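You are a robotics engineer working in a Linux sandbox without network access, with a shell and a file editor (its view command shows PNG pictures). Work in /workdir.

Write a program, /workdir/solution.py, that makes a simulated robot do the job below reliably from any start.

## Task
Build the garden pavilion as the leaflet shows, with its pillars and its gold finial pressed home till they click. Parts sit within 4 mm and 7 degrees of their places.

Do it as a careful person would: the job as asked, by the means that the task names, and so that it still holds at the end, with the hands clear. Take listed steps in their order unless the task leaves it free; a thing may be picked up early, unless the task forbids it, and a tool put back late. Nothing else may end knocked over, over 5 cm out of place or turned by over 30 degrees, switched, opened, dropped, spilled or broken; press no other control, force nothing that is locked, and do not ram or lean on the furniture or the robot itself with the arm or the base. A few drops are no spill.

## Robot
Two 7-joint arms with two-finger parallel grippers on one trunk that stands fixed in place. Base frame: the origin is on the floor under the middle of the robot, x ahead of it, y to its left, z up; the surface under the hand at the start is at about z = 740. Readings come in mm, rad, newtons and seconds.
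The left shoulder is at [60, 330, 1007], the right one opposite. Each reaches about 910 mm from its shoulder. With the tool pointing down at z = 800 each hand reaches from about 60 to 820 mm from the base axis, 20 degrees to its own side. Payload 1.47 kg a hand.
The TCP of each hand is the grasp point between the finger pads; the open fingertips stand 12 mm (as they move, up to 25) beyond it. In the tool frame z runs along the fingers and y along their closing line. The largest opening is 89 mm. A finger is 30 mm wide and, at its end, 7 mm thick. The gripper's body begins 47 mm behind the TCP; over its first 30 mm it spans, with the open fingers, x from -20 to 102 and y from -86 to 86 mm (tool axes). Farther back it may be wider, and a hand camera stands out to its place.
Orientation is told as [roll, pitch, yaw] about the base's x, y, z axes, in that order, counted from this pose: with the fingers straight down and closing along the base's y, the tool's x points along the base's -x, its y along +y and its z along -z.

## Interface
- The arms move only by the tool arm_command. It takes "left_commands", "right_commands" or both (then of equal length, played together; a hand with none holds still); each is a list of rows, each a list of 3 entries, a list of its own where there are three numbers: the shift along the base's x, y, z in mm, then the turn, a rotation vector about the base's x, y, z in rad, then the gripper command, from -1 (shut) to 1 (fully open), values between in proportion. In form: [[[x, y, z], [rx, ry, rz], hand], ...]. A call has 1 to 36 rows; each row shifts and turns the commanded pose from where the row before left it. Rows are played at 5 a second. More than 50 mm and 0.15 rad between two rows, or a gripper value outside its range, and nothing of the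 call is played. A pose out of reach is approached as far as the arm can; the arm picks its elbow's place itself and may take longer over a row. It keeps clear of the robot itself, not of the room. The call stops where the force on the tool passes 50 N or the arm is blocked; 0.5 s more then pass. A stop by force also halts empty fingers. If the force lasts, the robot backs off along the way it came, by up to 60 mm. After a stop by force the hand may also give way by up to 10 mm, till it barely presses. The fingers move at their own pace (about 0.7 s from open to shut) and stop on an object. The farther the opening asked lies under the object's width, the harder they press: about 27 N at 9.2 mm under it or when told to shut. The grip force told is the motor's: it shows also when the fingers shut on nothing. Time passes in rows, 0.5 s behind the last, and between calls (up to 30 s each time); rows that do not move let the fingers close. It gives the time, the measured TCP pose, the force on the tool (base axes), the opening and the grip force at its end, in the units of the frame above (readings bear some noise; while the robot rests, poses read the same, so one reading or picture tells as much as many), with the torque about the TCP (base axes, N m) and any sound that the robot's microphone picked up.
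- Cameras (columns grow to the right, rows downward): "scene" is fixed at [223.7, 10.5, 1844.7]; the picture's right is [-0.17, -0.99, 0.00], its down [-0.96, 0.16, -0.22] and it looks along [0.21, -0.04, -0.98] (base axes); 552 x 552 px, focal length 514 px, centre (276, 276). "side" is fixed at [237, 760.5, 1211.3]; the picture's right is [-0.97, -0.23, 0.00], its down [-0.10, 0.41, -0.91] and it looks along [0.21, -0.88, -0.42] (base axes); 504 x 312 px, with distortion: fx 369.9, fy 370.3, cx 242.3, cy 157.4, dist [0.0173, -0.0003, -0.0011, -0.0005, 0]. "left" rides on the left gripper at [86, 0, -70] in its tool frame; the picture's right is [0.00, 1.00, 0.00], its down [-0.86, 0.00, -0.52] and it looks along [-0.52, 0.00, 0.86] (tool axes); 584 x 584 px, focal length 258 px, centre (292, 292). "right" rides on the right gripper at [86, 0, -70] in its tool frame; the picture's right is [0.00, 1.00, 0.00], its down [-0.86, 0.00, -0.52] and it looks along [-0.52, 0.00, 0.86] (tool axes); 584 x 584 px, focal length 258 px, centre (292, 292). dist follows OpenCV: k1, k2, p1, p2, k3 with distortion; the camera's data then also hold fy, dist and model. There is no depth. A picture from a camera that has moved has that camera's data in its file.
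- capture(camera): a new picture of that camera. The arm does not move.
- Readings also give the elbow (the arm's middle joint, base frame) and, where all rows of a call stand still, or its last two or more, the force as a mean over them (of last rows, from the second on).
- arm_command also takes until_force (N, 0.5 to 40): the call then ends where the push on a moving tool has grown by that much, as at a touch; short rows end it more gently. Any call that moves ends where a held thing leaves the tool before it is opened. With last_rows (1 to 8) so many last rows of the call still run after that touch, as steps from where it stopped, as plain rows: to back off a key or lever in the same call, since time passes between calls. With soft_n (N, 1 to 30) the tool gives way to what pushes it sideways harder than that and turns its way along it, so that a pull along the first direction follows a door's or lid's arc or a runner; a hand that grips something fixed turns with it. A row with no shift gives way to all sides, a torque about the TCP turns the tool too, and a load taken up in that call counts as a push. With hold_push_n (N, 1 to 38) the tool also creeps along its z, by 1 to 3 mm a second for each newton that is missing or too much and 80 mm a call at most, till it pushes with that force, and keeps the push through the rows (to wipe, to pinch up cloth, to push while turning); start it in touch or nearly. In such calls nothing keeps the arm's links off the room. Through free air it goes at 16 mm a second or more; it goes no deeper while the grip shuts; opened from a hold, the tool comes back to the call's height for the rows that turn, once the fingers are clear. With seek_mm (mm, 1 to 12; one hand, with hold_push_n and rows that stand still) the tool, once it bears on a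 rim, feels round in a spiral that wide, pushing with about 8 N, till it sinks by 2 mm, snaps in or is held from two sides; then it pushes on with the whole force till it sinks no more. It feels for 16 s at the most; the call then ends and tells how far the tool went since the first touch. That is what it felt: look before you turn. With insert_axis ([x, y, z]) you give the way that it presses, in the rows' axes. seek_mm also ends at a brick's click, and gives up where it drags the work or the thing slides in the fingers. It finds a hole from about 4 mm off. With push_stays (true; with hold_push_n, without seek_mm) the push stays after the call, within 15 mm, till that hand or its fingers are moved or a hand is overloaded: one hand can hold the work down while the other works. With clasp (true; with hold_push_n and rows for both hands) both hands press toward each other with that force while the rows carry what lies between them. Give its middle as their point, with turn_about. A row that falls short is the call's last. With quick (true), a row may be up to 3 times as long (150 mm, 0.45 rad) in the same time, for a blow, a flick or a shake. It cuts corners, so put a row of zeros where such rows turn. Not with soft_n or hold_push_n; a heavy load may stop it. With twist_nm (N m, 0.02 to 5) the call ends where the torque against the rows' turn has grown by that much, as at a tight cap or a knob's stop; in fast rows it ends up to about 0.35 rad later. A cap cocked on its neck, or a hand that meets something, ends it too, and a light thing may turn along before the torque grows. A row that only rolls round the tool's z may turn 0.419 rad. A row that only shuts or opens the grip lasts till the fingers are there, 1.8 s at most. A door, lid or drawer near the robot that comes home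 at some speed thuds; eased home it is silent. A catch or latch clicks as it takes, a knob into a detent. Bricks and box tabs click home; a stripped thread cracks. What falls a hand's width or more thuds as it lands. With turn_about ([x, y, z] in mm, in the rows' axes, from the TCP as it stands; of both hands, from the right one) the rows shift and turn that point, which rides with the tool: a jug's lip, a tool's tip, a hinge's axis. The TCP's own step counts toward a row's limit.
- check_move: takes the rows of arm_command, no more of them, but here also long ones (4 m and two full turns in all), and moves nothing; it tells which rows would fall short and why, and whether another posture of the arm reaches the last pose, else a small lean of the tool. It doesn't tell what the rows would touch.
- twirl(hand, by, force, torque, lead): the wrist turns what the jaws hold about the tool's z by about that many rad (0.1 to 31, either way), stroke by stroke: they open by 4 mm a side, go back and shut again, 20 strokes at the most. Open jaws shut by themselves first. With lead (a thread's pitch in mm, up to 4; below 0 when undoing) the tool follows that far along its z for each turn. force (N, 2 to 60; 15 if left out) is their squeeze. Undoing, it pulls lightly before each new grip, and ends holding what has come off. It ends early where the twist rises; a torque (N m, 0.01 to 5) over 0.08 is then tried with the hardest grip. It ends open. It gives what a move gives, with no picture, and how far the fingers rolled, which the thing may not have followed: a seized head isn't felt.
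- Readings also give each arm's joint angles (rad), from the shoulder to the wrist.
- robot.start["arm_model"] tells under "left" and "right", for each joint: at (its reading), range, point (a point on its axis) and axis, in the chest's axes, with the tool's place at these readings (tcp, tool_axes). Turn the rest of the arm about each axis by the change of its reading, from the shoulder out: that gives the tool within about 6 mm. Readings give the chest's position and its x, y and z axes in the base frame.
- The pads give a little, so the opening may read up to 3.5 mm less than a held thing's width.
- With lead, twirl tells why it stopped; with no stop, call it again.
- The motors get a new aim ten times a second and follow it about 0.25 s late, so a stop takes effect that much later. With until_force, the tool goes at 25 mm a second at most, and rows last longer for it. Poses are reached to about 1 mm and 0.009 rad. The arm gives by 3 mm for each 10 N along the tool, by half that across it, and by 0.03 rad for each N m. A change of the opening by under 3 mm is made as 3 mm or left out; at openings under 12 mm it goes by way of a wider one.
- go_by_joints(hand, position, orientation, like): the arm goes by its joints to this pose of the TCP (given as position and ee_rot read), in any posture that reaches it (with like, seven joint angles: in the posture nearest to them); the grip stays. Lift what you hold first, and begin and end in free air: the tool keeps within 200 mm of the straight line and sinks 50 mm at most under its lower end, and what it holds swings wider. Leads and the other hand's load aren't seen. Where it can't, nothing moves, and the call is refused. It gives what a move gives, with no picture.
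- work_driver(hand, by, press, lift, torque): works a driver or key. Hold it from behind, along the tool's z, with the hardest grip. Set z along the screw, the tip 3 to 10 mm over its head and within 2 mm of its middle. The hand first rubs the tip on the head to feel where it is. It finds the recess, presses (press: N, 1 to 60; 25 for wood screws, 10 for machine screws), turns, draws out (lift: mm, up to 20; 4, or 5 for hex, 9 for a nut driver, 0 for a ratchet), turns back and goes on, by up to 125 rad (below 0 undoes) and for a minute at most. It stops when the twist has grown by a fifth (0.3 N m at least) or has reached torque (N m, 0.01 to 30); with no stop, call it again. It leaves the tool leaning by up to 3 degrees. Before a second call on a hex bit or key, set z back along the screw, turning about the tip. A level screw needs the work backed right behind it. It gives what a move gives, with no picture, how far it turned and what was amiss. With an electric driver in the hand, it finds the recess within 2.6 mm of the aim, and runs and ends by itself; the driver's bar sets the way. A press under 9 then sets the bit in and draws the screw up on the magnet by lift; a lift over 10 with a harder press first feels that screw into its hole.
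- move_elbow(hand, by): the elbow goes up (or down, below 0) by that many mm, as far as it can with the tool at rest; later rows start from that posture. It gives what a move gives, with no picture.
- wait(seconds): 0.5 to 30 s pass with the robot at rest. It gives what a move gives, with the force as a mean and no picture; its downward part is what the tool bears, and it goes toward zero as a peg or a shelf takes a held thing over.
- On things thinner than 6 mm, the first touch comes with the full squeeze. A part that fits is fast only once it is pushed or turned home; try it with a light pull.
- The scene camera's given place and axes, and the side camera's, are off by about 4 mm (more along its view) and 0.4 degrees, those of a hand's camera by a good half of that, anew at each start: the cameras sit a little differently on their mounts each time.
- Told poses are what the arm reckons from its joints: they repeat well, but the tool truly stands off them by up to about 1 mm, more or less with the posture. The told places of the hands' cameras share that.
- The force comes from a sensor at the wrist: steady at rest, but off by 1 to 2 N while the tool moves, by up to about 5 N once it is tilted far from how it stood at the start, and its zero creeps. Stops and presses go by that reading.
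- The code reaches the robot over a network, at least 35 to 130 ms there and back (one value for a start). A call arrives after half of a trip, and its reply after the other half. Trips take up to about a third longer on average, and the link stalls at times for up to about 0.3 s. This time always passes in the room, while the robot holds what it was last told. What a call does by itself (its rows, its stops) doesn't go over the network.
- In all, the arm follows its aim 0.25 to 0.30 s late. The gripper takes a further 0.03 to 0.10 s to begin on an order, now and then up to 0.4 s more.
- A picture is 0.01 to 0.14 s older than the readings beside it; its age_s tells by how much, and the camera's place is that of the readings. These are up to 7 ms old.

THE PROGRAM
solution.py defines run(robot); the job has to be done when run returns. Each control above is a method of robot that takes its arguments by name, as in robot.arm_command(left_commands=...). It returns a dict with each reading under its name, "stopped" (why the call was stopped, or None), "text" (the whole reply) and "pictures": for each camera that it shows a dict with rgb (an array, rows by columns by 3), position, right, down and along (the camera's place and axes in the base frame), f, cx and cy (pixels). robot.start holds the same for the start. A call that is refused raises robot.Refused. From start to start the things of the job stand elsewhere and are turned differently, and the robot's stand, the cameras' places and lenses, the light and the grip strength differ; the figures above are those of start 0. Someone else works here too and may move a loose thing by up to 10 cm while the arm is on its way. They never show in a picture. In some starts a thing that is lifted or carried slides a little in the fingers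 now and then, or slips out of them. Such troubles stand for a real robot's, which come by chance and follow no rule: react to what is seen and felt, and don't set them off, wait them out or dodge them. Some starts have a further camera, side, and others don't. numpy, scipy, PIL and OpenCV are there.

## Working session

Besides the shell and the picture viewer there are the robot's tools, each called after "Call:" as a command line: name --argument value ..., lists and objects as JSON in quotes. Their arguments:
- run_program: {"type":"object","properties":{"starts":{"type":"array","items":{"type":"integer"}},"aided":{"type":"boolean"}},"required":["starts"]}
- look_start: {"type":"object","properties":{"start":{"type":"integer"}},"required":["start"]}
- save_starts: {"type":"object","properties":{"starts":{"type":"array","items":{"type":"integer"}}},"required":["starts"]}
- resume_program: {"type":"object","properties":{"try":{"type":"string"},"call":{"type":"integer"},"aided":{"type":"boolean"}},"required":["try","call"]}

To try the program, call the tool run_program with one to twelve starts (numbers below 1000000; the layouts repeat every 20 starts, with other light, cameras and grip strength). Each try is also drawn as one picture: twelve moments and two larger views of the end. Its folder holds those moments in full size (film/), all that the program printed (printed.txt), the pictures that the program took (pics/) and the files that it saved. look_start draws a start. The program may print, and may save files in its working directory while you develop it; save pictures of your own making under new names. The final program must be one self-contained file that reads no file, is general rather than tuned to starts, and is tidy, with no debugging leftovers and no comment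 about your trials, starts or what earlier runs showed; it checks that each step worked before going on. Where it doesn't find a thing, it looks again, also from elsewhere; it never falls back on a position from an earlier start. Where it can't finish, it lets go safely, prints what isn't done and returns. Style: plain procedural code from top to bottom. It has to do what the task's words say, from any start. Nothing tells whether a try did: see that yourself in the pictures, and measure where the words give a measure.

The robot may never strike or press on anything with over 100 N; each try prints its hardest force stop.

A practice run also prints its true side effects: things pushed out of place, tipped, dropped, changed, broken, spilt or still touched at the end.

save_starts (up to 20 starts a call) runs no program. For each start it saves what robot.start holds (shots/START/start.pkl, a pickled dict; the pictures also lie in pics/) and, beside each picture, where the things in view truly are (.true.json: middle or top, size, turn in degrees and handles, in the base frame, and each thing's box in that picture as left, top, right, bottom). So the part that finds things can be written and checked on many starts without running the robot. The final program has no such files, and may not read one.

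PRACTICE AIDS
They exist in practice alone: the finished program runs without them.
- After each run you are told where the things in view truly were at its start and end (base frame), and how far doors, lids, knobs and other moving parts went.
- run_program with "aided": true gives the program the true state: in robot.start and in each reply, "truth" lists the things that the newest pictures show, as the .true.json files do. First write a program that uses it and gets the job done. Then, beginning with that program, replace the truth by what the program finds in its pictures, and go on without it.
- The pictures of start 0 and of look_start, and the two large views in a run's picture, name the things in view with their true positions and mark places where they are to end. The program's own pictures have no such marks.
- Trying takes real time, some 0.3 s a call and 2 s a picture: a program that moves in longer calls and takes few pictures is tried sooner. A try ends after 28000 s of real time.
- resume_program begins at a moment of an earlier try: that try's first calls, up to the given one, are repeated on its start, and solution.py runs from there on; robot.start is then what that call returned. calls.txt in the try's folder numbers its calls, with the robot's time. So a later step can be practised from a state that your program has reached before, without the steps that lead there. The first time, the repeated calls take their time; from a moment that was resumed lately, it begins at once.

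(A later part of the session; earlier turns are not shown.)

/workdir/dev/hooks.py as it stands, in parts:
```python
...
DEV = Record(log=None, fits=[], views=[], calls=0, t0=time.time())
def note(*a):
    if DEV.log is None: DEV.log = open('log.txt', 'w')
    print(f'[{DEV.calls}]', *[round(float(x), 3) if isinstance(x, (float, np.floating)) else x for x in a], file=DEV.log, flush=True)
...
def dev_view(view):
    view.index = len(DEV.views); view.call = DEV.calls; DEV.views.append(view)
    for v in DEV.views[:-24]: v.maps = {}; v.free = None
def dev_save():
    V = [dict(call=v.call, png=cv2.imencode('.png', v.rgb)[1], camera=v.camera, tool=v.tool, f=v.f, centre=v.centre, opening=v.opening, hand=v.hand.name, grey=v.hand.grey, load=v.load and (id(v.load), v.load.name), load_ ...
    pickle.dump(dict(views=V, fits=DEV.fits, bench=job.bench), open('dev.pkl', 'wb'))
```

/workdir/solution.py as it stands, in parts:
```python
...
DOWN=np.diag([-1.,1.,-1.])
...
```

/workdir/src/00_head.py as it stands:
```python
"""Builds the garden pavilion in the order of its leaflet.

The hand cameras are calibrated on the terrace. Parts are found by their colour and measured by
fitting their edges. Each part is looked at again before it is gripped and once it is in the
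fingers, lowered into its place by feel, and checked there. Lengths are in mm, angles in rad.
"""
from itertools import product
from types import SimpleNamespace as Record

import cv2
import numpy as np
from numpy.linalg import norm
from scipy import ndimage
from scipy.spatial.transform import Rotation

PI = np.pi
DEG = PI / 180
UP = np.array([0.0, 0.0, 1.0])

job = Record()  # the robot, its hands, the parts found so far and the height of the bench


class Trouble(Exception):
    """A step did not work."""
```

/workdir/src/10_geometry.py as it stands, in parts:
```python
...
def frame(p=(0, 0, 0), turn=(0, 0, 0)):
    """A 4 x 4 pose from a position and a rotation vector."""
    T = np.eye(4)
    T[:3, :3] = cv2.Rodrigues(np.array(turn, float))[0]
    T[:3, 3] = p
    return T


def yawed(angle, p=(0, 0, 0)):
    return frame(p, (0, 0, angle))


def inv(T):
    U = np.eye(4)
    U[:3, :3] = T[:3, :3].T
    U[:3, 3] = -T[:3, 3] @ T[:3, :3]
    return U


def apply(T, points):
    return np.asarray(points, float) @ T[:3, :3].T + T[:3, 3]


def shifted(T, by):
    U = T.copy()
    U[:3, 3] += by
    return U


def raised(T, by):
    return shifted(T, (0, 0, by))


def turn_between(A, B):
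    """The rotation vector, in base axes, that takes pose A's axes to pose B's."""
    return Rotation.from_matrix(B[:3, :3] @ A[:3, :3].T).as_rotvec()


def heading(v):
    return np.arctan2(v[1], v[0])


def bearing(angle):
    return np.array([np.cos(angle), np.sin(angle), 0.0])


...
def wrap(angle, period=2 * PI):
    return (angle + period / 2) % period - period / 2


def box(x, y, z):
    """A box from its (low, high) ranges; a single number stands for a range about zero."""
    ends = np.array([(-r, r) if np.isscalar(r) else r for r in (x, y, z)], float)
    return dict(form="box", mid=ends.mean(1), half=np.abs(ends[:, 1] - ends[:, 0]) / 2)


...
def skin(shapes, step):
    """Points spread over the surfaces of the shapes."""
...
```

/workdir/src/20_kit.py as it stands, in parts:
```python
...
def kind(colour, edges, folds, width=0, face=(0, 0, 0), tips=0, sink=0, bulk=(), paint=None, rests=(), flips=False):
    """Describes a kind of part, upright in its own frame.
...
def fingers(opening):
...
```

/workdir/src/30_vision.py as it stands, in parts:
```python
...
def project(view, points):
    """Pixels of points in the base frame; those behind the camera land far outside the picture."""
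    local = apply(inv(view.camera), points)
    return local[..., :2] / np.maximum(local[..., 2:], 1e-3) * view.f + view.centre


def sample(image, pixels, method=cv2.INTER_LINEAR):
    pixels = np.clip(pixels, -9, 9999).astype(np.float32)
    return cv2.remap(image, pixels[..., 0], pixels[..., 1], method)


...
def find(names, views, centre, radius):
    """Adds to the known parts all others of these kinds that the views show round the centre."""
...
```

```bash
cd /workdir && cat solution.py tr.py dev/base.py dev/vis.py dev/cal0.py; cat dev/head.py
```

```text
import numpy as np, cv2, pickle
from scipy.spatial.transform import Rotation as Rot
DOWN=np.diag([-1.,1.,-1.])
S={};CMD={}
def upd(r):
    S.update(r); return r
def rot(v): return Rot.from_rotvec(np.array(v,float)).as_matrix()
def pose(h):
    return np.array(S[h+'_position'],float), Rot.from_euler('xyz',S[h+'_ee_rot']).as_matrix()@DOWN
def ori(yaw=0,pitch=0,roll=0):
    return Rot.from_euler('xyz',np.radians([roll,pitch,yaw])).as_matrix()@DOWN
G={'left':1.,'right':1.}
def move(robot,h,p,R=None,g=None,step=40,**kw):
    p0,R0=CMD.get(h) or pose(h)
    CMD[h]=(np.array(p,float),R0 if R is None else R)
    if g is not None: G[h]=g
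    d=np.array(p,float)-p0
    w=np.zeros(3) if R is None else Rot.from_matrix(R@R0.T).as_rotvec()
    n=int(max(1,np.ceil(np.linalg.norm(d)/step),np.ceil(np.linalg.norm(w)/0.14)))
    rows=[[list(d/n),list(w/n),G[h]] for _ in range(n)]
    for i in range(0,n,36):
        r=upd(robot.arm_command(**{h+'_commands':rows[i:i+36]},**kw))
        if r['stopped']: print('STOP',r['stopped']); CMD[h]=pose(h); break
    if np.linalg.norm(pose(h)[0]-CMD[h][0])>4: print('short',h,p,pose(h)[0]); CMD[h]=pose(h)
    return r
def camat(robot,h,c,R):
    return move(robot,h,np.array(c)-R@np.array([86,0,-70.]),R)
def ray(c,u,v):
    d=np.array(c['right'])*(u-c['cx'])/c['f']+np.array(c['down'])*(v-c['cy'])/c['f']+np.array(c['along']); return d/np.linalg.norm(d)
def tri(obs):
    A=np.zeros((3,3));b=np.zeros(3)
    for c,u,v in obs:
        d=ray(c,u,v);M=np.eye(3)-np.outer(d,d);A+=M;b+=M@np.array(c['position'])
    return np.linalg.solve(A,b)
def run(robot):
    upd(robot.start)
    PICS=[]; L=open('log.txt','w')
    def log(*a): print(*a,file=L,flush=True)
    def snap(h,tag):
        r=robot.capture(camera=h); p=r['pictures'][h]; p['hand']=h;p['tag']=tag;p['S']={k:v for k,v in S.items() if k not in('pictures','truth')};PICS.append(p); pickle.dump(PICS,open('pics.pkl','wb'))
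    def row(h,d,n=1,w=(0,0,0),**kw):
        r=upd(robot.arm_command(**{h+'_commands':[[list(d),list(w),G[h]]]*n},**kw))
        CMD[h]=(CMD[h][0]+n*np.array(d),CMD[h][1])
        if r['stopped'] or 'hold_push_n' in kw: CMD[h]=pose(h)
        log('row',d,n,kw,r['clock'],r[h+'_position'],r[h+'_contact_force'],r[h+'_opening'],r[h+'_grip_force'],r['stopped'],{k:v for k,v in r.items() if not k.startswith(('left','right','chest','clock','text','pict','stopped','truth'))})
    def grip(h,w): G[h]=w/44.45-1;row(h,(0,0,0),4)
    OFF={'left':np.array([.95,-.25,.1]),'right':np.array([-1,.6,-.2])}
    def pick(h,p,yaw,w):
        p=np.array(p)+OFF[h]+[0,0,24]
        move(robot,h,[p[0],p[1],960],ori(yaw),w/44.45-1);move(robot,h,p,ori(yaw),step=20);grip(h,0);row(h,(0,0,5),6);move(robot,h,[p[0],p[1],1000]);row(h,(0,0,0),3);return p
    def put(h,p,yaw,w):
        move(robot,h,[p[0],p[1],1000],ori(yaw));move(robot,h,p+[0,0,16],step=20);row(h,(0,0,0));row(h,(0,0,-1),18,until_force=3);grip(h,w);move(robot,h,[p[0],p[1],1000])
    def show(h,t,dz,y):
        o='left' if h=='right' else 'right';s=1 if h=='left' else -1
        move(robot,h,[450,y,1000+dz],ori(180+90*s));row(h,(0,0,0));snap(o,t);snap(h,t+'_in')
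        move(robot,h,[450,y+s*dz*.5,1000+dz*.87],ori(180+90*s,-35));row(h,(0,0,0));snap(o,t)
        move(robot,h,[450,y,1000+dz],ori(180));row(h,(0,0,0));snap(o,t)
    move(robot,'right',[450,-270,1000],ori(-135));move(robot,'right',[450,-270,1000],ori(-270));camat(robot,'right',[450,-220,1000],ori(90,-50))
    move(robot,'left',[450,200,1000],ori(135))
    h='left'
    p=pick(h,[384.86,5.91,764],180,50);show(h,'table',30,-15);put(h,np.array([537.18,-182.8,782+24])+OFF[h],180,50) if 0 else None
    def away(): move(robot,'right',[400,-480,1000],ori(135))
    def back(): move(robot,'left',[450,200,1020],ori(180));camat(robot,'right',[450,-220,1000],ori(90,-50))
    away();put(h,np.array([537.18,-182.8,782+24])+OFF[h],180,50);back()
    p=pick(h,[622.55,17.06,825],180,35);show(h,'pillar',80,-15);away()
    q=np.array([537.18-50+.6,-182.8+50+.6,825+24+5.5])+OFF[h]
    move(robot,h,[q[0],q[1],1000],ori(180));move(robot,h,q+[0,0,14],step=20);row(h,(0,0,0));snap(h,'hover')
    for i in range(10):
        row(h,(0,0,-2.2));
        if S['left_contact_force'][2]>28: break
    snap(h,'pressed');grip(h,35);move(robot,h,[q[0],q[1],1000]);snap(h,'after');back()
    p=pick(h,[505.43,146.81,766],179,25);show(h,'rail',30,-15);put(h,p,179,25)
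    away();move(robot,'left',[450,200,1000],ori(270));camat(robot,'left',[450,120,1000],ori(270,-50));h='right'
    p=pick(h,[568.27,-348.55,749],180,36);show(h,'finial',25,-90);put(h,p,180,36)
    p=pick(h,[563.95,-491.65,798],180,60);show(h,'lroof',70,-150);put(h,p,180,60)
    p=pick(h,[423.7,-369.22,789],180,40);show(h,'sroof',60,-100);put(h,p,180,40)
    p=pick(h,[434.95,-485.62,758],202.4,70);show(h,'storey',30,-100);put(h,p,202.4,70)
import json,glob
def truth(i):
    d={}
    for f in glob.glob(f'/workdir/shots/{i}/pics/*.true.json'):
        for t in json.load(open(f))['things']:
            d[(t['name'],tuple(t.get('centre',t.get('top'))))]=t
    return [d[k] for k in sorted(d)]
if __name__=='__main__':
    sizes={}
    for i in range(20):
        T=truth(i)
        for t in T:
            sizes.setdefault(t['name'],set()).add((tuple(t['size']),tuple(t['foot_top_z']),t['tilt'],tuple(k for k in t if k not in('name','centre','size','yaw','tilt','foot_top_z','box'))))
        print(i,' | '.join(f"{t['name'].split()[0][:5]} {t['centre'][0]:.0f},{t['centre'][1]:.0f},{t['yaw']:.0f}" for t in T if t['name'] in('stone terrace','window storey','large roof','small roof','tiny round table','gold finial') or (t['name']=='gold capital' and t['foot_top_z'][0]<743) or 'pillar' in t['name']))
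    for k,v in sizes.items(): print(k,v)
import numpy as np, cv2, pickle
from scipy.spatial.transform import Rotation as Rot
DOWN=np.diag([-1.,1.,-1.])
S={};CMD={}
def upd(r):
    S.update(r); return r
def rot(v): return Rot.from_rotvec(np.array(v,float)).as_matrix()
def pose(h):
    return np.array(S[h+'_position'],float), Rot.from_euler('xyz',S[h+'_ee_rot']).as_matrix()@DOWN
def ori(yaw=0,pitch=0,roll=0):
    return Rot.from_euler('xyz',np.radians([roll,pitch,yaw])).as_matrix()@DOWN
G={'left':1.,'right':1.}
def move(robot,h,p,R=None,g=None,step=40,**kw):
    p0,R0=CMD.get(h) or pose(h)
    CMD[h]=(np.array(p,float),R0 if R is None else R)
    if g is not None: G[h]=g
    d=np.array(p,float)-p0
    w=np.zeros(3) if R is None else Rot.from_matrix(R@R0.T).as_rotvec()
    n=int(max(1,np.ceil(np.linalg.norm(d)/step),np.ceil(np.linalg.norm(w)/0.14)))
    rows=[[list(d/n),list(w/n),G[h]] for _ in range(n)]
    for i in range(0,n,36):
        r=upd(robot.arm_command(**{h+'_commands':rows[i:i+36]},**kw))
        if r['stopped']: print('STOP',r['stopped']); CMD.pop(h); break
    return r
def camat(robot,h,c,R):
    return move(robot,h,np.array(c)-R@np.array([86,0,-70.]),R)
def ray(c,u,v):
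    d=np.array(c['right'])*(u-c['cx'])/c['f']+np.array(c['down'])*(v-c['cy'])/c['f']+np.array(c['along']); return d/np.linalg.norm(d)
def tri(obs):
    A=np.zeros((3,3));b=np.zeros(3)
    for c,u,v in obs:
        d=ray(c,u,v);M=np.eye(3)-np.outer(d,d);A+=M;b+=M@np.array(c['position'])
    return np.linalg.solve(A,b)
import numpy as np, cv2
def proj(c,P):
    d=np.asarray(P,float)-c['position']
    z=d@c['along']
    return np.stack([c['cx']+c['f']*(d@c['right'])/z-0.5,c['cy']+c['f']*(d@c['down'])/z-0.5],-1)
def rect(c,o,ex,ey,xr,yr,s,grid=10,gam=0.7):
    xs=np.arange(xr[0],xr[1],1/s);ys=np.arange(yr[0],yr[1],1/s)
    X,Y=np.meshgrid(xs,ys)
    uv=proj(c,np.array(o)+X[...,None]*np.array(ex)+Y[...,None]*np.array(ey)).astype(np.float32)
    im=cv2.remap(c['rgb'],uv[...,0],uv[...,1],cv2.INTER_CUBIC)[:,:,::-1]
    im=(255*(im/255.)**gam).astype('uint8').copy();ov=im.copy()
    for x in range(int(np.ceil(xr[0]/grid))*grid,int(xr[1]),grid):
        u=int(round((x-xr[0])*s));cv2.line(ov,(u,0),(u,im.shape[0]),(255,255,0),1)
        if x%(2*grid)==0 or grid*s>35:
            for q in(im,ov):cv2.putText(q,str(x),(u+1,10),0,0.35,(0,0,255),1)
    for y in range(int(np.ceil(yr[0]/grid))*grid,int(yr[1]),grid):
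        v=int(round((y-yr[0])*s));cv2.line(ov,(0,v),(im.shape[1],v),(255,255,0),1)
        for q in(im,ov):cv2.putText(q,str(y),(0,v-1),0,0.35,(0,0,255),1)
    return cv2.addWeighted(im,.75,ov,.25,0)
def tile(ims,n):
    h=max(i.shape[0] for i in ims);w=max(i.shape[1] for i in ims)
    ims=[np.pad(i,((0,h-i.shape[0]),(0,w-i.shape[1]),(0,0))) for i in ims]
    while len(ims)%n: ims.append(ims[0]*0)
    return np.vstack([np.hstack(ims[i:i+n]) for i in range(0,len(ims),n)])
import sys;sys.path.insert(0,'dev')
from base import *
from vis import *
from scipy.optimize import least_squares
from scipy import ndimage as ni
np.set_printoptions(suppress=True,precision=2,linewidth=160)
P3=pickle.load(open('runs/003_start0/pics.pkl','rb'));P4=pickle.load(open('runs/004_start0/pics.pkl','rb'))
def hole(c,w):
    s=4
    for it in range(2):
        xs=np.arange(-12,12.01,1/s);X,Y=np.meshgrid(xs,xs)
        uv=proj(c,w+np.stack([X,Y,0*X],-1)).astype('f')
        if uv.min()<0 or uv.max()>583: return
        g=cv2.remap(c['rgb'].mean(2).astype('f'),uv[...,0],uv[...,1],cv2.INTER_CUBIC)
        if it==0:
            d=ni.gaussian_filter(g,3*s)-ni.gaussian_filter(g,5*s);d[np.hypot(X,Y)>7]=0;i=np.argmin(d);w=w+[X.flat[i],Y.flat[i],0]
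    a=np.arange(0,6.28,.15);r=np.arange(3.2,7,.05)
    pr=ni.map_coordinates(g,[(12+np.outer(np.sin(a),r))*s,(12+np.outer(np.cos(a),r))*s],order=1)
    gr=ni.gaussian_filter1d(pr,6,axis=1,order=1);rr=r[gr.argmax(1)]
    f=least_squares(lambda x:x[0]*np.cos(a)+x[1]*np.sin(a)+x[2]-rr,[0,0,5],loss='cauchy',f_scale=.15)
    if np.median(abs(f.fun))>.13 or not 4.3<f.x[2]<5.3: return
    return proj(c,w+[f.x[0],f.x[1],0]),f.x[2]
H=np.array([[1,1,0],[1,-1,0],[-1,1,0],[-1,-1,0.]])
A=np.array([-0.5175,0,0.8557]);MR=np.array([[0,1,0],np.cross(A,[0,1,0]),A]).T
def corr(c,x,mode=0):
    R=np.array([c['right'],c['down'],c['along']]).T;p=c['position']
    if mode:
        S.update(c['S']);p,Rt=pose(c['hand']);p=p+(R@MR.T)@[85.8,0,-70.2]
    p=p+R@x[:3];R=R@rot(x[3:6]/1000)
    return dict(c,position=p,right=R[:,0],down=R[:,1],along=R[:,2],f=c['f']+x[6])
CAL={}
for h,P in(('right',P4),('left',P3)):
    V=[c for c in P if c['hand']==h and c['tag']=='terrace']
    obs=[]
    for c in V:
        for k in range(4):
            o=hole(c,H[k]*52+[538,-183,764])
            if o: obs.append((c,k,o[0],o[1]))
    print(h,len(V),len(obs),np.mean([o[3] for o in obs]))
    for mode in(0,1):
      for ff in (1e3,1e-3):
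        def res(x):
            W=(H*x[11])@rot([0,0,x[10]/1000]).T+x[7:10]
            return np.r_[np.concatenate([proj(corr(c,x,mode),W[k])-uv for c,k,uv,_ in obs]),x[6]*ff,(x[11]-50)*1e3]
        f=least_squares(res,np.r_[np.zeros(7),538,-183,764,0,52])
        print(mode,f.x,f.fun.std())
        if mode==0 and ff>1: CAL[h]=f.x
pickle.dump(CAL,open('dev/cal0.pkl','wb'))
for c in P4[12:]+P3[19::3]:
    S.update(c['S']);p,Rt=pose(c['hand']);R=np.array([c['right'],c['down'],c['along']]).T@MR.T
    print(c['hand'],p,c['position']-p-R@[85.8,0,-70.2],Rot.from_matrix(R@Rt.T).as_rotvec()*1000,S[c['hand']+'_joint angles'])
from itertools import product
import cv2
import numpy as np
from numpy.linalg import norm
from scipy import ndimage
from scipy.spatial.transform import Rotation
PI=np.pi
```

View /workdir/start0/pics/000_scene.png

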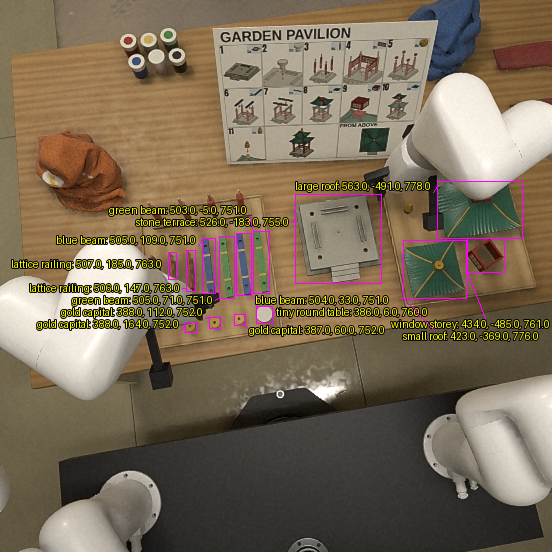

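```bash
cd /workdir && python3 tr.py | head -20; python3 -c "
import pickle
s=pickle.load(open('shots/3/start.pkl','rb'))
for k,v in s.items():
    if k=='pictures':
        for c,p in v.items(): print(c,{a:(b if a!='rgb' else b.shape) for a,b in p.items()})
    elif k!='text': print(k,str(v)[:900])
for i in range(20):
    s=pickle.load(open(f'shots/{i}/start.pkl','rb'))
    print(i,[round(x) for x in s['left_position']],s['left_joint angles'][6],[round(x) for x in s['right_position']],s['right_joint angles'][6],s['chest position'],list(s['pictures']))
"
```

```text
0 gold 461,303,-139 | large 563,-491,-91 | small 423,-369,-91 | stone 526,-183,-90 | tiny 386,6,-91 | windo 434,-485,-157
1 gold 484,390,-136 | large 578,-398,-92 | small 440,-273,-92 | stone 551,-57,79 | tiny 402,99,-90 | windo 424,-415,-92
2 gold 602,396,-58 | large 666,-397,-90 | small 525,-276,-90 | stone 613,-79,84 | tiny 497,100,-90 | windo 500,-456,-15
3 gold 301,432,-169 | large 506,-329,-95 | small 331,-228,-90 | stone 446,-22,-173 | tiny 301,149,-90 | windo 340,-398,-54
4 gold 393,429,100 | large 615,-375,10 | small 431,-228,-90 | stone 512,-26,-99 | tiny 397,150,-90 | windo 464,-356,25
5 gold 479,320,86 | large 553,-493,-89 | small 409,-375,-89 | stone 557,-156,89 | tiny 397,0,-90 | windo 392,-559,83
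6 gold 364,422,2 | large 554,-356,-87 | small 406,-243,-87 | stone 497,-25,-81 | tiny 397,150,-90 | windo 422,-352,23
7 gold 402,412,162 | large 614,-422,91 | small 429,-277,-89 | stone 490,-63,82 | tiny 388,98,-90 | windo 421,-447,-172
8 large 517,-357,-87 | small 368,-246,-87 | stone 444,-23,105 | tiny 340,144,-86 | windo 345,-370,-15
9 gold 337,452,-149 | large 520,-412,-92 | small 331,-278,-90 | stone 469,-74,-88 | tiny 297,100,-90 | windo 317,-432,135
10 large 462,-460,-88 | small 316,-345,-88 | stone 369,-116,-176 | tiny 291,43,-89 | windo 310,-488,-88
11 large 566,-357,-86 | small 416,-247,-86 | stone 474,-36,178 | tiny 376,156,-91 | windo 406,-414,-71
12 gold 311,356,104 | large 460,-439,-86 | small 310,-330,-86 | stone 345,-91,-93 | tiny 297,50,-90 | windo 319,-464,167
13 gold 394,307,132 | large 471,-501,-84 | small 317,-397,-84 | stone 403,-162,-71 | tiny 294,0,-91 | windo 322,-539,-84
14 large 510,-297,-91 | small 370,-174,-91 | stone 526,37,-80 | tiny 341,208,-92 | windo 370,-291,7
15 gold 545,387,-118 | large 575,-416,-94 | small 441,-286,-94 | stone 563,-78,-70 | tiny 397,100,-90 | windo 393,-454,-103
16 gold 369,376,-16 | large 561,-451,-5 | small 383,-337,-90 | stone 469,-117,-78 | tiny 335,49,-89 | windo 372,-479,-90
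17 gold 495,485,-80 | large 523,-348,-90 | small 381,-228,-90 | stone 437,-26,166 | tiny 347,150,-90 | windo 368,-395,22
18 large 628,-506,86 | small 449,-370,-91 | stone 508,-170,-102 | tiny 380,-1,-90 | windo 459,-529,-28
19 gold 310,331,-39 | large 479,-447,-82 | small 321,-349,-82 | stone 371,-115,-104 | tiny 297,50,-90 | windo 331,-491,-82
stopped None
clock 0.0
left_position [391.1, 247.4, 1086.3]
left_ee_rot [0.0, -0.002, 0.0]
left_contact_force [0.0, 0.0, 0.0]
left_moment [0.0, 0.0, 0.0]
left_opening 88.8
left_grip_force 0.0
left_joint angles [1.447, -0.789, -0.778, 2.105, -0.525, 1.646, -2.346]
left_elbow [73.9, 515.0, 1240.1]
right_position [526.3, -101.6, 983.2]
right_ee_rot [0.0, 0.0, 0.0]
right_contact_force [0.0, 0.0, 0.0]
right_moment [0.0, 0.0, 0.0]
right_opening 88.8
right_grip_force 0.0
right_joint angles [0.033, 0.171, 0.456, 1.805, -0.08, 1.185, -2.627]
right_elbow [156.0, -303.9, 1288.2]
chest position [0.1, 0.0, 1007.2]
chest axes [[1.0, -0.0002, 0.0], [0.0002, 1.0, 0.0], [0.0, 0.0, 1.0]]
scene {'position': array([-177.4,   57.3, 2125.8]), 'right': array([-0.0668, -0.9978,  0.    ]), 'down': array([-0.922 ,  0.0617, -0.3822]), 'along': array([ 0.3813, -0.0255, -0.9241]), 'f': 758.3, 'cx': 276.0, 'cy': 276.0, 'age_s': 0.043, 'rgb': (552, 552, 3)}
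right {'position': array([ 441.3, -102.1, 1053.3]), 'right': array([ 2.7e-03,  1.0e+00, -5.0e-04]), 'down': array([ 0.8559, -0.002 ,  0.5172]), 'along': array([ 0.5172, -0.0018, -0.8559]), 'f': 258.2, 'cx': 292.0, 'cy': 292.0, 'age_s': 0.022, 'rgb': (584, 584, 3)}
left {'position': array([ 304.4,  247.8, 1156.6]), 'right': array([2.1e-03, 1.0e+00, 2.0e-04]), 'down': array([ 0.8545, -0.0019,  0.5195]), 'along': array([ 0.5195, -0.0009, -0.8545]), 'f': 258.2, 'cx': 292.0, 'cy': 292.0, 'age_s': 0.039, 'rgb': (584, 584, 3)}
side {'position': array([  15.3,  896.6, 1066. ]), 'right': array([-0.8798, -0.4753,  0.    ]), 'down': array([-0.1179,  0.2182, -0.9688]), 'along': array([ 0.4605, -0.8523, -0.248 ]), 'f': 424.8, 'cx': 242.3, 'cy': 157.4, 'fy': 425.2, 'dist': array([ 0.0173, -0.0003, -0.0011, -0.0005,  0.    ]), 'model': 'radial', 'age_s': 0.037, 'rgb': (312, 504, 3)}
arm_model {'left': {'at': [1.4474, -0.78906, -0.77877, 2.10487, -0.52569, 1.64585, -2.34572], 'range': [[-3.05433, 3.05433], [-2.02458, 2.05949], [-3.05433, 3.05433], [-0.05236, 3.15905], [-3.05433, 3.05433], [-1.65806, 3.10669], [-3.05433, 3.05433]], 'point': [[60.0, 330.0, 0.0], [60.0, 330.0, 0.0], [34.4, 536.3, 206.4], [74.2, 514.8, 233.0], [337.3, 301.5, 326.0], [337.3, 301.5, 326.0], [390.7, 247.2, 229.1]], 'axis': [[0.0, 0.0, -1.0], [0.9924, 0.123, 0.0], [0.0873, -0.7042, -0.7046], [0.6455, 0.5787, -0.4984], [-0.6975, 0.7125, -0.0762], [0.7145, 0.6997, 0.0022], [-0.0024, -0.0007, 1.0]], 'slides': [False, False, False, False, False, False, False], 'tcp': [391.0, 247.3, 79.3], 'tool_axes': [[-1.0, 0.0, -0.0024], [0.0, 1.0, 0.0007], [0.0024, 0.0007, -1.0]]}, 'right': {'at': [0.03368, 0.17139, 0.45588, 1.80397, -0.08098, 1.1849, -2.62672], 'range': [[-3.05433, 3.05433], [-2.02458, 2.05949], [-3.
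0 [362, 150, 1083] -2.414 [530, -272, 1002] -2.681 [-0.0, -0.0, 1007.0] ['scene', 'right', 'left', 'side']
1 [409, 216, 1039] -2.721 [433, -163, 1055] -2.433 [0.0, -0.1, 1007.1] ['scene', 'right', 'left', 'side']
2 [403, 226, 1080] -2.74 [475, -135, 1008] -2.705 [0.2, 0.1, 1007.0] ['scene', 'right', 'left', 'side']
3 [391, 247, 1086] -2.346 [526, -102, 983] -2.627 [0.1, 0.0, 1007.2] ['scene', 'right', 'left', 'side']
4 [437, 248, 1049] -2.602 [444, -132, 1062] -2.595 [0.2, 0.0, 1007.1] ['scene', 'right', 'left', 'side']
5 [432, 167, 1017] -2.672 [400, -233, 1078] -2.426 [0.1, -0.1, 1007.2] ['scene', 'right', 'left', 'side']
6 [399, 236, 1078] -2.358 [389, -44, 1060] -2.436 [0.0, 0.1, 1007.0] ['scene', 'right', 'left', 'side']
7 [421, 194, 1015] -2.7 [442, -138, 1040] -2.482 [-0.2, -0.0, 1007.0] ['scene', 'right', 'left', 'side']
8 [385, 257, 1079] -2.775 [448, -117, 1004] -2.625 [0.0, -0.0, 1006.8] ['scene', 'right', 'left', 'side']
9 [406, 221, 1070] -2.731 [434, -160, 1034] -2.454 [-0.2, -0.1, 1006.9] ['scene', 'right', 'left', 'side']
10 [418, 199, 1068] -2.707 [462, -230, 1004] -2.452 [0.0, 0.0, 1006.9] ['scene', 'right', 'left', 'side']
11 [392, 246, 1093] -2.585 [384, -77, 1081] -2.471 [-0.0, 0.1, 1007.0] ['scene', 'right', 'left', 'side']
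12 [411, 213, 1078] -2.724 [421, -193, 1028] -2.426 [-0.0, -0.0, 1006.9] ['scene', 'right', 'left', 'side']
13 [361, 152, 1093] -2.419 [424, -184, 1009] -2.426 [-0.1, -0.0, 1006.9] ['scene', 'right', 'left', 'side']
14 [500, 437, 1086] 2.716 [389, -44, 1089] -2.433 [-0.1, 0.0, 1007.0] ['scene', 'right', 'left', 'side']
15 [456, 196, 1059] -2.637 [438, -151, 1063] -2.445 [-0.3, -0.0, 1007.1] ['scene', 'right', 'left', 'side']
16 [425, 183, 1056] -2.69 [440, -147, 1068] -2.45 [0.0, 0.1, 1006.9] ['scene', 'right', 'left', 'side']
17 [376, 270, 1093] -2.642 [476, -131, 990] -2.7 [0.1, 0.1, 1007.1] ['scene', 'right', 'left', 'side']
18 [446, 122, 1001] -2.627 [412, -210, 1025] -2.414 [0.2, 0.0, 1006.8] ['scene', 'right', 'left', 'side']
19 [418, 198, 1061] -2.705 [424, -185, 1073] -2.433 [0.1, -0.0, 1006.9] ['scene', 'right', 'left', 'side']
```

```bash
cd /workdir && ls runs/006_start0 && sed -n 1,40p runs/006_start0/log.txt | cut -c1-260
```

```text
calls.txt
film
film.png
log.txt
pics
pics.pkl
printed.txt
solution.py
row (0, 0, 0) 4 {} 19.6 [389.0, 6.3, 797.0] [0.4, 1.0, 3.9] 44.9 1.3 stopped in row 1 (left hand): the force on the tool passed its limit at 50 N (the readings are from after the stop); the commanded pose is now the measured one {'stops so far': '1, the hardes
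row (0, 0, 5) 6 {} 21.4 [388.7, 6.1, 825.8] [-0.1, -0.1, -0.3] 0.0 20.7 None {'stops so far': '1, the hardest at 50 N'}
row (0, 0, 0) 3 {} 24.3 [385.7, 5.2, 998.7] [0.1, -0.1, 0.1] 0.0 20.5 None {'stops so far': '1, the hardest at 50 N'}
row (0, 0, 0) 1 {} 28.1 [449.1, -15.0, 1029.1] [0.0, 0.0, 0.0] 0.0 20.5 None {'stops so far': '1, the hardest at 50 N'}
row (0, 0, 0) 1 {} 30.8 [449.0, -0.1, 1025.0] [-0.2, 0.1, -0.1] 0.0 20.7 None {'stops so far': '1, the hardest at 50 N'}
row (0, 0, 0) 1 {} 34.8 [449.1, -14.6, 1028.7] [0.1, -0.1, -0.2] 0.0 20.0 None {'stops so far': '1, the hardest at 50 N'}
row (0, 0, 0) 1 {} 42.8 [537.4, -182.6, 822.2] [0.1, -0.3, 0.1] 0.0 20.5 None {'stops so far': '1, the hardest at 50 N'}
row (0, 0, -1) 18 {'until_force': 3} 47.0 [537.8, -182.4, 804.1] [0.1, 0.0, 0.1] 0.0 20.2 None {'stops so far': '1, the hardest at 50 N'}
row (0, 0, 0) 4 {} 48.9 [537.8, -182.5, 804.1] [-0.1, -0.1, 0.2] 50.3 0.0 None {'stops so far': '1, the hardest at 50 N'}
row (0, 0, 0) 4 {} 64.2 [622.8, 16.3, 848.7] [-0.5, 0.1, 1.8] 14.8 26.5 None {'stops so far': '1, the hardest at 50 N'}
row (0, 0, 5) 6 {} 66.0 [623.3, 16.5, 878.0] [-0.1, -0.1, -0.5] 14.8 27.2 None {'stops so far': '1, the hardest at 50 N'}
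row (0, 0, 0) 3 {} 68.8 [623.7, 16.6, 998.5] [0.0, -0.1, 0.0] 14.8 26.4 None {'stops so far': '1, the hardest at 50 N'}
row (0, 0, 0) 1 {} 72.9 [449.2, -15.7, 1079.0] [0.2, -0.1, 0.2] 14.8 26.7 None {'stops so far': '1, the hardest at 50 N'}
row (0, 0, 0) 1 {} 75.6 [450.2, 24.2, 1069.0] [-0.2, 0.1, -0.1] 14.8 26.8 None {'stops so far': '1, the hardest at 50 N'}
row (0, 0, 0) 1 {} 79.5 [449.2, -15.8, 1079.5] [-0.1, 0.2, -0.3] 14.8 26.5 None {'stops so far': '1, the hardest at 50 N'}
row (0, 0, 0) 1 {} 88.3 [488.4, -133.0, 868.6] [0.2, 0.1, 0.0] 14.8 27.2 None {'stops so far': '1, the hardest at 50 N'}
row (0, 0, -2.2) 1 {} 89.2 [488.1, -133.2, 865.9] [-0.5, 0.2, 0.8] 14.8 27.2 None {'stops so far': '1, the hardest at 50 N'}
row (0, 0, -2.2) 1 {} 90.1 [488.2, -133.2, 865.9] [-1.0, 0.8, 3.3] 14.8 26.6 None {'stops so far': '1, the hardest at 50 N'}
row (0, 0, -2.2) 1 {} 90.9 [488.3, -133.1, 861.6] [0.1, 0.0, -0.1] 14.8 27.1 None {'stops so far': '1, the hardest at 50 N'}
row (0, 0, -2.2) 1 {} 91.7 [488.0, -133.0, 858.8] [0.1, -0.2, -0.3] 14.8 26.3 None {'stops so far': '1, the hardest at 50 N'}
row (0, 0, -2.2) 1 {} 92.6 [488.1, -133.1, 856.6] [0.0, -0.1, -0.2] 14.8 26.7 None {'stops so far': '1, the hardest at 50 N'}
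row (0, 0, -2.2) 1 {} 93.4 [488.1, -133.0, 856.0] [-0.2, 0.4, 2.1] 14.8 27.3 None {'stops so far': '1, the hardest at 50 N'}
row (0, 0, -2.2) 1 {} 94.2 [488.3, -133.1, 856.0] [-0.7, 1.0, 5.1] 14.8 27.2 None {'stops so far': '1, the hardest at 50 N'}
row (0, 0, -2.2) 1 {} 95.1 [489.0, -133.3, 856.0] [-1.2, 1.7, 7.5] 14.8 27.5 None {'stops so far': '1, the hardest at 50 N'}
row (0, 0, -2.2) 1 {} 95.9 [489.5, -133.6, 855.9] [-1.2, 2.2, 11.0] 14.8 26.6 None {'stops so far': '1, the hardest at 50 N'}
row (0, 0, -2.2) 1 {} 96.7 [490.3, -134.0, 855.5] [-1.1, 2.6, 13.0] 15.1 26.9 None {'stops so far': '1, the hardest at 50 N'}
row (0, 0, 0) 4 {} 99.1 [490.5, -134.1, 854.8] [0.2, -0.1, -0.1] 34.9 0.1 None {'stops so far': '1, the hardest at 50 N'}
row (0, 0, 0) 4 {} 111.2 [505.7, 146.1, 789.0] [-0.4, 0.6, 0.0] 4.8 25.0 None {'stops so far': '1, the hardest at 50 N'}
row (0, 0, 5) 6 {} 113.0 [506.4, 145.6, 819.8] [0.0, 0.0, -0.3] 4.8 25.5 None {'stops so far': '1, the hardest at 50 N'}
row (0, 0, 0) 3 {} 115.9 [505.6, 145.3, 999.5] [0.0, 0.0, -0.1] 4.8 25.4 None {'stops so far': '1, the hardest at 50 N'}
row (0, 0, 0) 1 {} 119.7 [449.0, -16.5, 1029.4] [-0.2, 0.1, -0.1] 4.8 25.3 None {'stops so far': '1, the hardest at 50 N'}
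row (0, 0, 0) 1 {} 122.4 [449.3, -2.0, 1025.7] [-0.1, 0.1, -0.2] 4.8 25.7 None {'stops so far': '1, the hardest at 50 N'}
row (0, 0, 0) 1 {} 126.4 [449.9, -15.9, 1029.0] [0.1, 0.0, 0.1] 4.8 24.6 None {'stops so far': '1, the hardest at 50 N'}
row (0, 0, 0) 1 {} 131.7 [506.0, 145.4, 804.9] [0.0, 0.0, -0.1] 4.8 25.1 None {'stops so far': '1, the hardest at 50 N'}
row (0, 0, -1) 18 {'until_force': 3} 134.8 [506.3, 146.0, 793.7] [-0.1, 0.1, 0.1] 4.8 25.5 stopped in row 13 (left hand): the force on the tool changed by as much as was asked; the commanded pose now lies on the row's line, as far along as the tool got {'stops
row (0, 0, 0) 4 {} 136.5 [506.4, 146.0, 793.8] [-0.1, -0.1, 0.2] 24.8 0.1 None {'stops so far': '1, the hardest at 50 N'}
row (0, 0, 0) 4 {} 152.3 [567.2, -349.0, 773.2] [0.2, 0.2, 0.6] 18.9 27.0 None {'stops so far': '1, the hardest at 50 N'}
row (0, 0, 5) 6 {} 154.1 [566.5, -349.0, 803.6] [0.4, 0.0, 0.0] 18.9 26.7 None {'stops so far': '1, the hardest at 50 N'}
row (0, 0, 0) 3 {} 157.0 [566.9, -349.0, 1000.2] [0.2, 0.2, -0.4] 18.9 27.2 None {'stops so far': '1, the hardest at 50 N'}
row (0, 0, 0) 1 {} 160.9 [449.4, -90.9, 1025.3] [0.2, -0.1, 0.2] 18.9 26.9 None {'stops so far': '1, the hardest at 50 N'}
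```

```bash
cd /workdir && cat > src/40_motion.py <<'EOF'
# ---------------------------------------------------------------- moving and looking

LONGEST = 640  # the farthest that a wrist is taken from its shoulder
HEADROOM = 25  # kept between whatever travels and whatever stands
CELL = 8  # of the height map


def new_hand(name, side):
    shoulder = np.add(job.robot.start["chest position"], job.robot.start["arm_model"][name]["point"][0])
    return Record(name=name, side=side, shoulder=shoulder, bias=np.zeros(3), lens=np.eye(4), grip=WIDEST,
                  grey=np.array([156.0, 150.0, 132.0]), load=None, load_pose=None, parked=False)


def keep(reply):
    """Takes over the readings of a reply."""
    for hand in job.hands:
        hand.told, angles, hand.force, hand.joints, hand.opening = (
            np.array(reply[f"{hand.name}_{key}"], float)
            for key in ("position", "ee_rot", "contact_force", "joint angles", "opening"))
        hand.pose = frame(hand.told + hand.bias, Rotation.from_euler("xyz", angles).as_rotvec()) @ DOWN
    return reply


def play(hand, poses, **options):
    """Takes the tool through the poses, one a row, and lets it settle. Returns the last reply."""
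    grip = float(np.clip(2 * hand.grip / WIDEST - 1, -1, 1))
    poses = [hand.pose, *poses, poses[-1]]
    rows = [[(b[:3, 3] - a[:3, 3]).tolist(), turn_between(a, b).tolist(), grip] for a, b in zip(poses, poses[1:])]
    for first in range(0, len(rows), 36):
        reply = keep(job.robot.arm_command(**{f"{hand.name}_commands": rows[first:first + 36]}, **options))
        dev_call(hand, reply, poses[min(first + 36, len(rows))], len(rows[first:first + 36]), options)  #DEV
        if reply["stopped"]:
            break
    if hand.load and hand.opening < 0.4 * hand.load.kind.width:
        raise Trouble(f"the {hand.load.name} slipped out of the fingers")
    return reply


def line(start, end, step):
    """Poses from the start (left out) to the end, at most step mm apart."""
    shift, turn = end[:3, 3] - start[:3, 3], turn_between(start, end)
    n = int(max(norm(shift) / step, norm(turn) / 0.14)) + 1
    return [placed(frame(turn=turn * k / n) @ start, start[:3, 3] + shift * k / n) for k in range(1, n + 1)]


def slide(hand, pose, step=10):
    play(hand, line(hand.pose, pose, step))


def feel(hand, pose, step=4, force=4):
    """Goes toward the pose till something is touched. Tells whether it was."""
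    return bool(play(hand, line(hand.pose, pose, step), until_force=force)["stopped"])


def set_grip(hand, opening):
    hand.grip = opening
    play(hand, [hand.pose])


def stretch(hand, poses):
    """How far the wrist is from the shoulder when the tool has these poses."""
    axis = poses[..., :3, 2]
    flange = poses[..., :3, 3] - 247 * axis - hand.shoulder
    along = (flange * axis).sum(-1)
    return np.hypot(along, np.sqrt((flange ** 2).sum(-1) - along ** 2) - 76)


def outward(hand, poses):
    return heading((poses[..., :3, 3] - hand.shoulder).T).T


def swing(hand, poses):
    """How far the wrist is rolled from its middle, where the camera faces the shoulder."""
    return wrap(heading(poses[..., :3, 1].T).T + PI / 2 - outward(hand, poses))


def present_swing(hand):
    rolled = hand.side * hand.joints[6]
    return rolled + wrap(swing(hand, hand.pose) - rolled)


def within_reach(hand, pose):
    while stretch(hand, pose) > LONGEST:
        pose = shifted(pose, -2 * bearing(outward(hand, pose)))
    return pose


def standing_points(leave_out=None):
    """Points on all known parts but one."""
    points = [apply(part.pose, part.kind.points) for part in job.parts if part is not leave_out]
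    return np.vstack(points + [[0, 0, job.bench]])


def safe_heights(hand, poses):
    """For each pose, the height at which the hand and its load clear the known parts."""
    def cells(points):
        return tuple(np.clip(np.rint(points[:, :2] / CELL).astype(int) + 150, 0, 299).T)

    tops, standing = np.full((300, 300), job.bench + 15.0), standing_points(hand.load)
    np.maximum.at(tops, cells(standing), standing[:, 2])
    tops = ndimage.maximum_filter(tops, 5) + HEADROOM
    body = skin(fingers(hand.grip) + fingers(hand.opening) + PALM + [CAMERA_BODY], 12)
    if hand.load:
        body = np.vstack([body, apply(hand.load_pose, hand.load.kind.points)])
    bodies = [apply(pose, body) for pose in poses]
    return np.array([pose[2, 3] + (tops[cells(points)] - points[:, 2]).max() for pose, points in zip(poses, bodies)])


def fly(hand, goal):
    """Goes up, over all that is in the way, and down toward the goal as far as there is headroom."""
    start, goal = hand.pose, within_reach(hand, goal)
    spin = swing(hand, goal) + outward(hand, goal) - present_swing(hand) - outward(hand, start)
    tilt, shift = turn_between(start, yawed(-spin) @ goal), goal[:3, 3] - start[:3, 3]
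    n = int(max(norm(shift) / 35, (abs(spin) + norm(tilt)) / 0.14)) + 1
    path = [placed(yawed(u * spin) @ frame(turn=u * tilt) @ start, start[:3, 3] + u * shift)
            for u in np.linspace(0, 1, 2 * n + 1)]
    safe = safe_heights(hand, path)
    heights = np.linspace(max(start[2, 3], safe.max()), max(goal[2, 3], safe.max()), n + 1)
    corners = [raised(pose, z - pose[2, 3]) for pose, z in zip(path[::2], heights)]
    corners.append(raised(goal, max(0, safe[-1] - goal[2, 3])))
    poses = [start]
    for corner in corners:
        corner = within_reach(hand, corner)
        if not np.allclose(corner, poses[-1], atol=1e-3):
            poses += line(poses[-1], corner, 20 if len(poses) == 1 else 40)
    stopped = play(hand, poses[1:] or poses)["stopped"]
    if stopped or norm(hand.pose[:3, 3] - poses[-1][:3, 3]) > 12 or norm(turn_between(hand.pose, goal)) > 0.08:
        raise Trouble(f"the {hand.name} hand did not arrive")


def pointing(hand, spot, roll=0, tilt=0):
    """The tool at the spot, pointing down, with this swing of the wrist; a tilt lifts the camera."""
    return yawed(heading(spot - hand.shoulder) + roll + PI, spot) @ DOWN @ frame(turn=(0, tilt, 0))


def park(hand):
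    if not hand.parked:
        fly(hand, pointing(hand, np.array([330, 540 * hand.side, job.bench + 290])))
        hand.parked = True


def travel(hand, goal):
    for other in job.hands:
        if other is not hand:
            park(other)
    hand.parked = False
    fly(hand, goal)


def look(hand):
    """A new view from the hand's camera. It also tells the hand's pose more finely than the readings."""
    picture = job.robot.capture(camera=hand.name)["pictures"][hand.name]
    told = np.eye(4)
    told[:3] = np.column_stack([picture[key] for key in ("right", "down", "along", "position")])
    hand.pose = told @ inv(MOUNT)
    hand.bias = hand.pose[:3, 3] - hand.told
    rgb = np.asarray(picture["rgb"], np.uint8)
    view = Record(hand=hand, tool=hand.pose, camera=told @ hand.lens, f=picture["f"], rgb=rgb,
                  centre=np.array([picture["cx"], picture["cy"]]) - 0.5, light=(rgb.astype(np.float32) / 255) ** 2.2,
                  maps={}, free=None, opening=hand.opening, load=hand.load, load_pose=hand.load_pose)
    dev_view(view)  #DEV
    return view


EOF
cat > src/50_survey.py <<'EOF'
# ---------------------------------------------------------------- finding the terrace and the parts


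def look_round(hand, centre, height=270, radius=140, tilts=(0, 0, 0, 0)):
    """Views of a spot on the bench from all sides, one for each tilt."""
    centre = np.array([centre[0], centre[1], job.bench + height])
    rolls = np.linspace(1, -1, len(tilts)) * np.copysign(130 * DEG, present_swing(hand))
    views = []
    for roll, tilt in zip(rolls, tilts):
        pose = pointing(hand, centre, roll, tilt)
        eye = centre + (radius - height * np.tan(tilt)) * bearing(heading(pose[:3, 0]))
        travel(hand, placed(pose, eye - pose[:3, :3] @ MOUNT[:3, 3]))
        views.append(look(hand))
    return views


def calibrate(hand):
    """Finds how the hand's camera truly sits on its mount and how it renders the terrace's grey."""
    terrace = job.terrace
    views = look_round(hand, terrace.pose[:3, 3], 230, 70, np.array([0, 25, 0, 25, 0]) * DEG)
    marks = np.array([(a * 60, b * 60, DECK) for a, b in CORNERS])
    seen = []
    for view in views:
        pose, share = fit([(terrace, terrace.pose)], [view], (4, 4, 3, 0.006, 0.006, 0.015))
        if share > 0.5:
            seen.append((view, project(view, apply(pose, marks))))
    if len(seen) < 4:
        raise Trouble(f"the {hand.name} camera does not show the terrace")

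    def misfit(x):
        points = apply(terrace.pose @ yawed(x[9], x[6:9]), marks)
        errors = [project(Record(camera=view.camera @ frame(x[:3], x[3:6]), f=view.f, centre=view.centre), points)
                  - pixels for view, pixels in seen]
        return np.r_[np.ravel(errors), 0.05 * x[:3]]

    x = least_squares(misfit, np.zeros(10), x_scale="jac").x
    note("calibrated", hand.name, x[:3], x[3:6] * 1000, x[6:9], misfit(x).std())  #DEV
    if misfit(x).std() > 0.6:
        raise Trouble(f"the {hand.name} camera's views of the terrace disagree")
    hand.lens = hand.lens @ frame(x[:3], x[3:6])
    terrace.pose = terrace.pose @ yawed(x[9], x[6:9])
    job.bench = terrace.pose[2, 3]
    floor = apply(terrace.pose, skin([box(35, 35, (DECK, DECK))], 8))
    hand.grey = np.median(np.vstack([sample(view.rgb, project(view, floor)[None])[0] for view in views]), axis=0)


EOF
python3 - <<'EOF'
import re
p='/workdir/src/10_geometry.py';s=open(p).read()
s=s.replace('''def shifted(T, by):
    U = T.copy()
    U[:3, 3] += by
    return U
''','''def placed(T, p):
    U = T.copy()
    U[:3, 3] = p
    return U


def shifted(T, by):
    return placed(T, T[:3, 3] + by)
''')
open(p,'w').write(s)
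p='/workdir/src/00_head.py';s=open(p).read()
s=s.replace("from scipy import ndimage\n","from scipy import ndimage\nfrom scipy.optimize import least_squares\n")
open(p,'w').write(s)
p='/workdir/dev/hooks.py';s=open(p).read()
s=s.replace("view.index = len(DEV.views); view.call","DEV.calls += 1; view.index = len(DEV.views); view.call")
s=s.replace("v.maps = {}; v.free = None","v.maps = {}; v.free = None; v.light = None")
s+='''def dev_call(hand, reply, want, n, options):
    DEV.calls += 1
    extra = {k: v for k, v in reply.items() if not k.startswith(('left', 'right', 'chest', 'clock', 'text', 'pict', 'stopped', 'truth', 'stops so'))}
    note('    .', hand.name[0], n, options or '', 't', reply['clock'], hand.pose[:3, 3].round(1), 'err', (hand.pose[:3, 3] - want[:3, 3]).round(1), (turn_between(want, hand.pose) * 1000).round(), 'F', hand.force, 'w', float(hand.opening), 'j', hand.joints.round(1), (reply['stopped'] or '')[:95], extra or '')
'''
open(p,'w').write(s)
EOF
cat > build.py <<'EOF'
import sys,glob,re
# usage: build.py final | build.py dev [extra file]
mode=sys.argv[1]
text=''.join(open(f).read() for f in sorted(glob.glob('/workdir/src/*.py')))
if mode=='final':
    text=''.join(l for l in text.splitlines(True) if not l.rstrip().endswith('#DEV')).rstrip()+'\n'
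else:
    text+=open('/workdir/dev/hooks.py').read()
    if len(sys.argv)>2: text+=open(sys.argv[2]).read()
    text+='''
_run = run
def run(robot):
    try: _run(robot)
    finally:
        note('real', time.time() - DEV.t0, 'cpu', time.process_time()); dev_save()
'''
open('/workdir/solution.py','w').write(text)
compile(text,'solution.py','exec');print(len(text.splitlines()),'lines')
EOF
cat > dev/x_survey.py <<'EOF'
def run(robot):
    job.robot, job.parts, job.bench, job.random = robot, [], 740.0, np.random.default_rng(0)
    job.hands = left, right = new_hand("left", 1), new_hand("right", -1)
    keep(robot.start)
    centre = np.array([480, -60, 740.])
    views = look_round(right, centre, 380, 150)
    find(["terrace"], views, centre, 320)
    job.terrace = job.parts[0]
    c = job.terrace.pose[:3, 3]
    calibrate(right)
    look_round(right, c + (-30, -285, 0))
    calibrate(left)
    look_round(left, c + (-30, 300, 0))
EOF
python3 build.py dev dev/x_survey.py
```

```text
826 lines
```

Call:
run_program --starts '[2]'

```text
start 2: the program crashed; ended at 38 s after 19 calls; force stops 0; side effects: none; picture: runs/007_start2/film.png
truly, at the start (base frame, mm): stone terrace middle [613.0, -79.0, 755.0], turned 84.0 degrees; tiny round table middle [497.0, 100.0, 760.0], turned -90.0 degrees; gold capital middle [602.0, 396.0, 746.0], turned -58.0 degrees; gold capital middle [497.0, 258.0, 752.0], turned -90.0 degrees; gold capital middle [497.0, 206.0, 752.0], turned -90.0 degrees; gold capital middle [497.0, 154.0, 752.0], turned -90.0 degrees; lattice railing middle [615.0, 319.0, 763.0], turned 0.0 degrees; lattice railing middle [615.0, 281.0, 763.0], turned 0.0 degrees; lattice railing middle [615.0, 243.0, 763.0], turned 0.0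 degrees; blue beam middle [615.0, 205.0, 751.0], turned 0.0 degrees; blue beam middle [615.0, 129.0, 751.0], turned 0.0 degrees; green beam middle [615.0, 167.0, 751.0], turned 0.0 degrees; green beam middle [615.0, 91.0, 751.0], turned 0.0 degrees; large roof middle [666.0, -397.0, 778.0], turned -90.0 degrees; window storey middle [500.0, -456.0, 761.0], turned -15.0 degrees; small roof middle [525.0, -276.0, 776.0], turned -90.0 degrees
truly, at the end (base frame, mm): stone terrace middle [613.0, -79.0, 755.0], turned 84.0 degrees; tiny round table middle [497.0, 100.0, 760.0], turned -90.0 degrees; gold capital middle [602.0, 396.0, 746.0], turned -58.0 degrees; gold capital middle [497.0, 258.0, 752.0], turned -90.0 degrees; gold capital middle [497.0, 206.0, 752.0], turned -90.0 degrees; gold capital middle [497.0, 154.0, 752.0], turned -90.0 degrees; lattice railing middle [615.0, 319.0, 763.0], turned 0.0 degrees; lattice railing middle [615.0, 281.0, 763.0], turned 0.0 degrees; lattice railing middle [615.0, 243.0, 763.0], turned 0.0 degrees; blue beam middle [615.0, 205.0, 751.0], turned 0.0 degrees; blue beam middle [615.0, 129.0, 751.0], turned 0.0 degrees; green beam middle [615.0, 167.0, 751.0], turned 0.0 degrees; green beam middle [615.0, 91.0, 751.0], turned 0.0 degrees; large roof middle [666.0, -397.0, 778.0], turned -90.0 degrees; window storey middle [500.0, -456.0, 761.0], turned -15.0 degrees; small roof middle [525.0, -276.0, 776.0], turned -90.0 degrees
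Traceback (most recent call last):
  File "solution.py", line 824, in run
    try: _run(robot)
         ~~~~^^^^^^^
  File "solution.py", line 817, in run
    calibrate(right)
    ~~~~~~~~~^^^^^^^
  File "solution.py", line 782, in calibrate
    raise Trouble(f"the {hand.name} camera's views of the terrace disagree")
<run_path>.Trouble: the right camera's views of the terrace disagree
```

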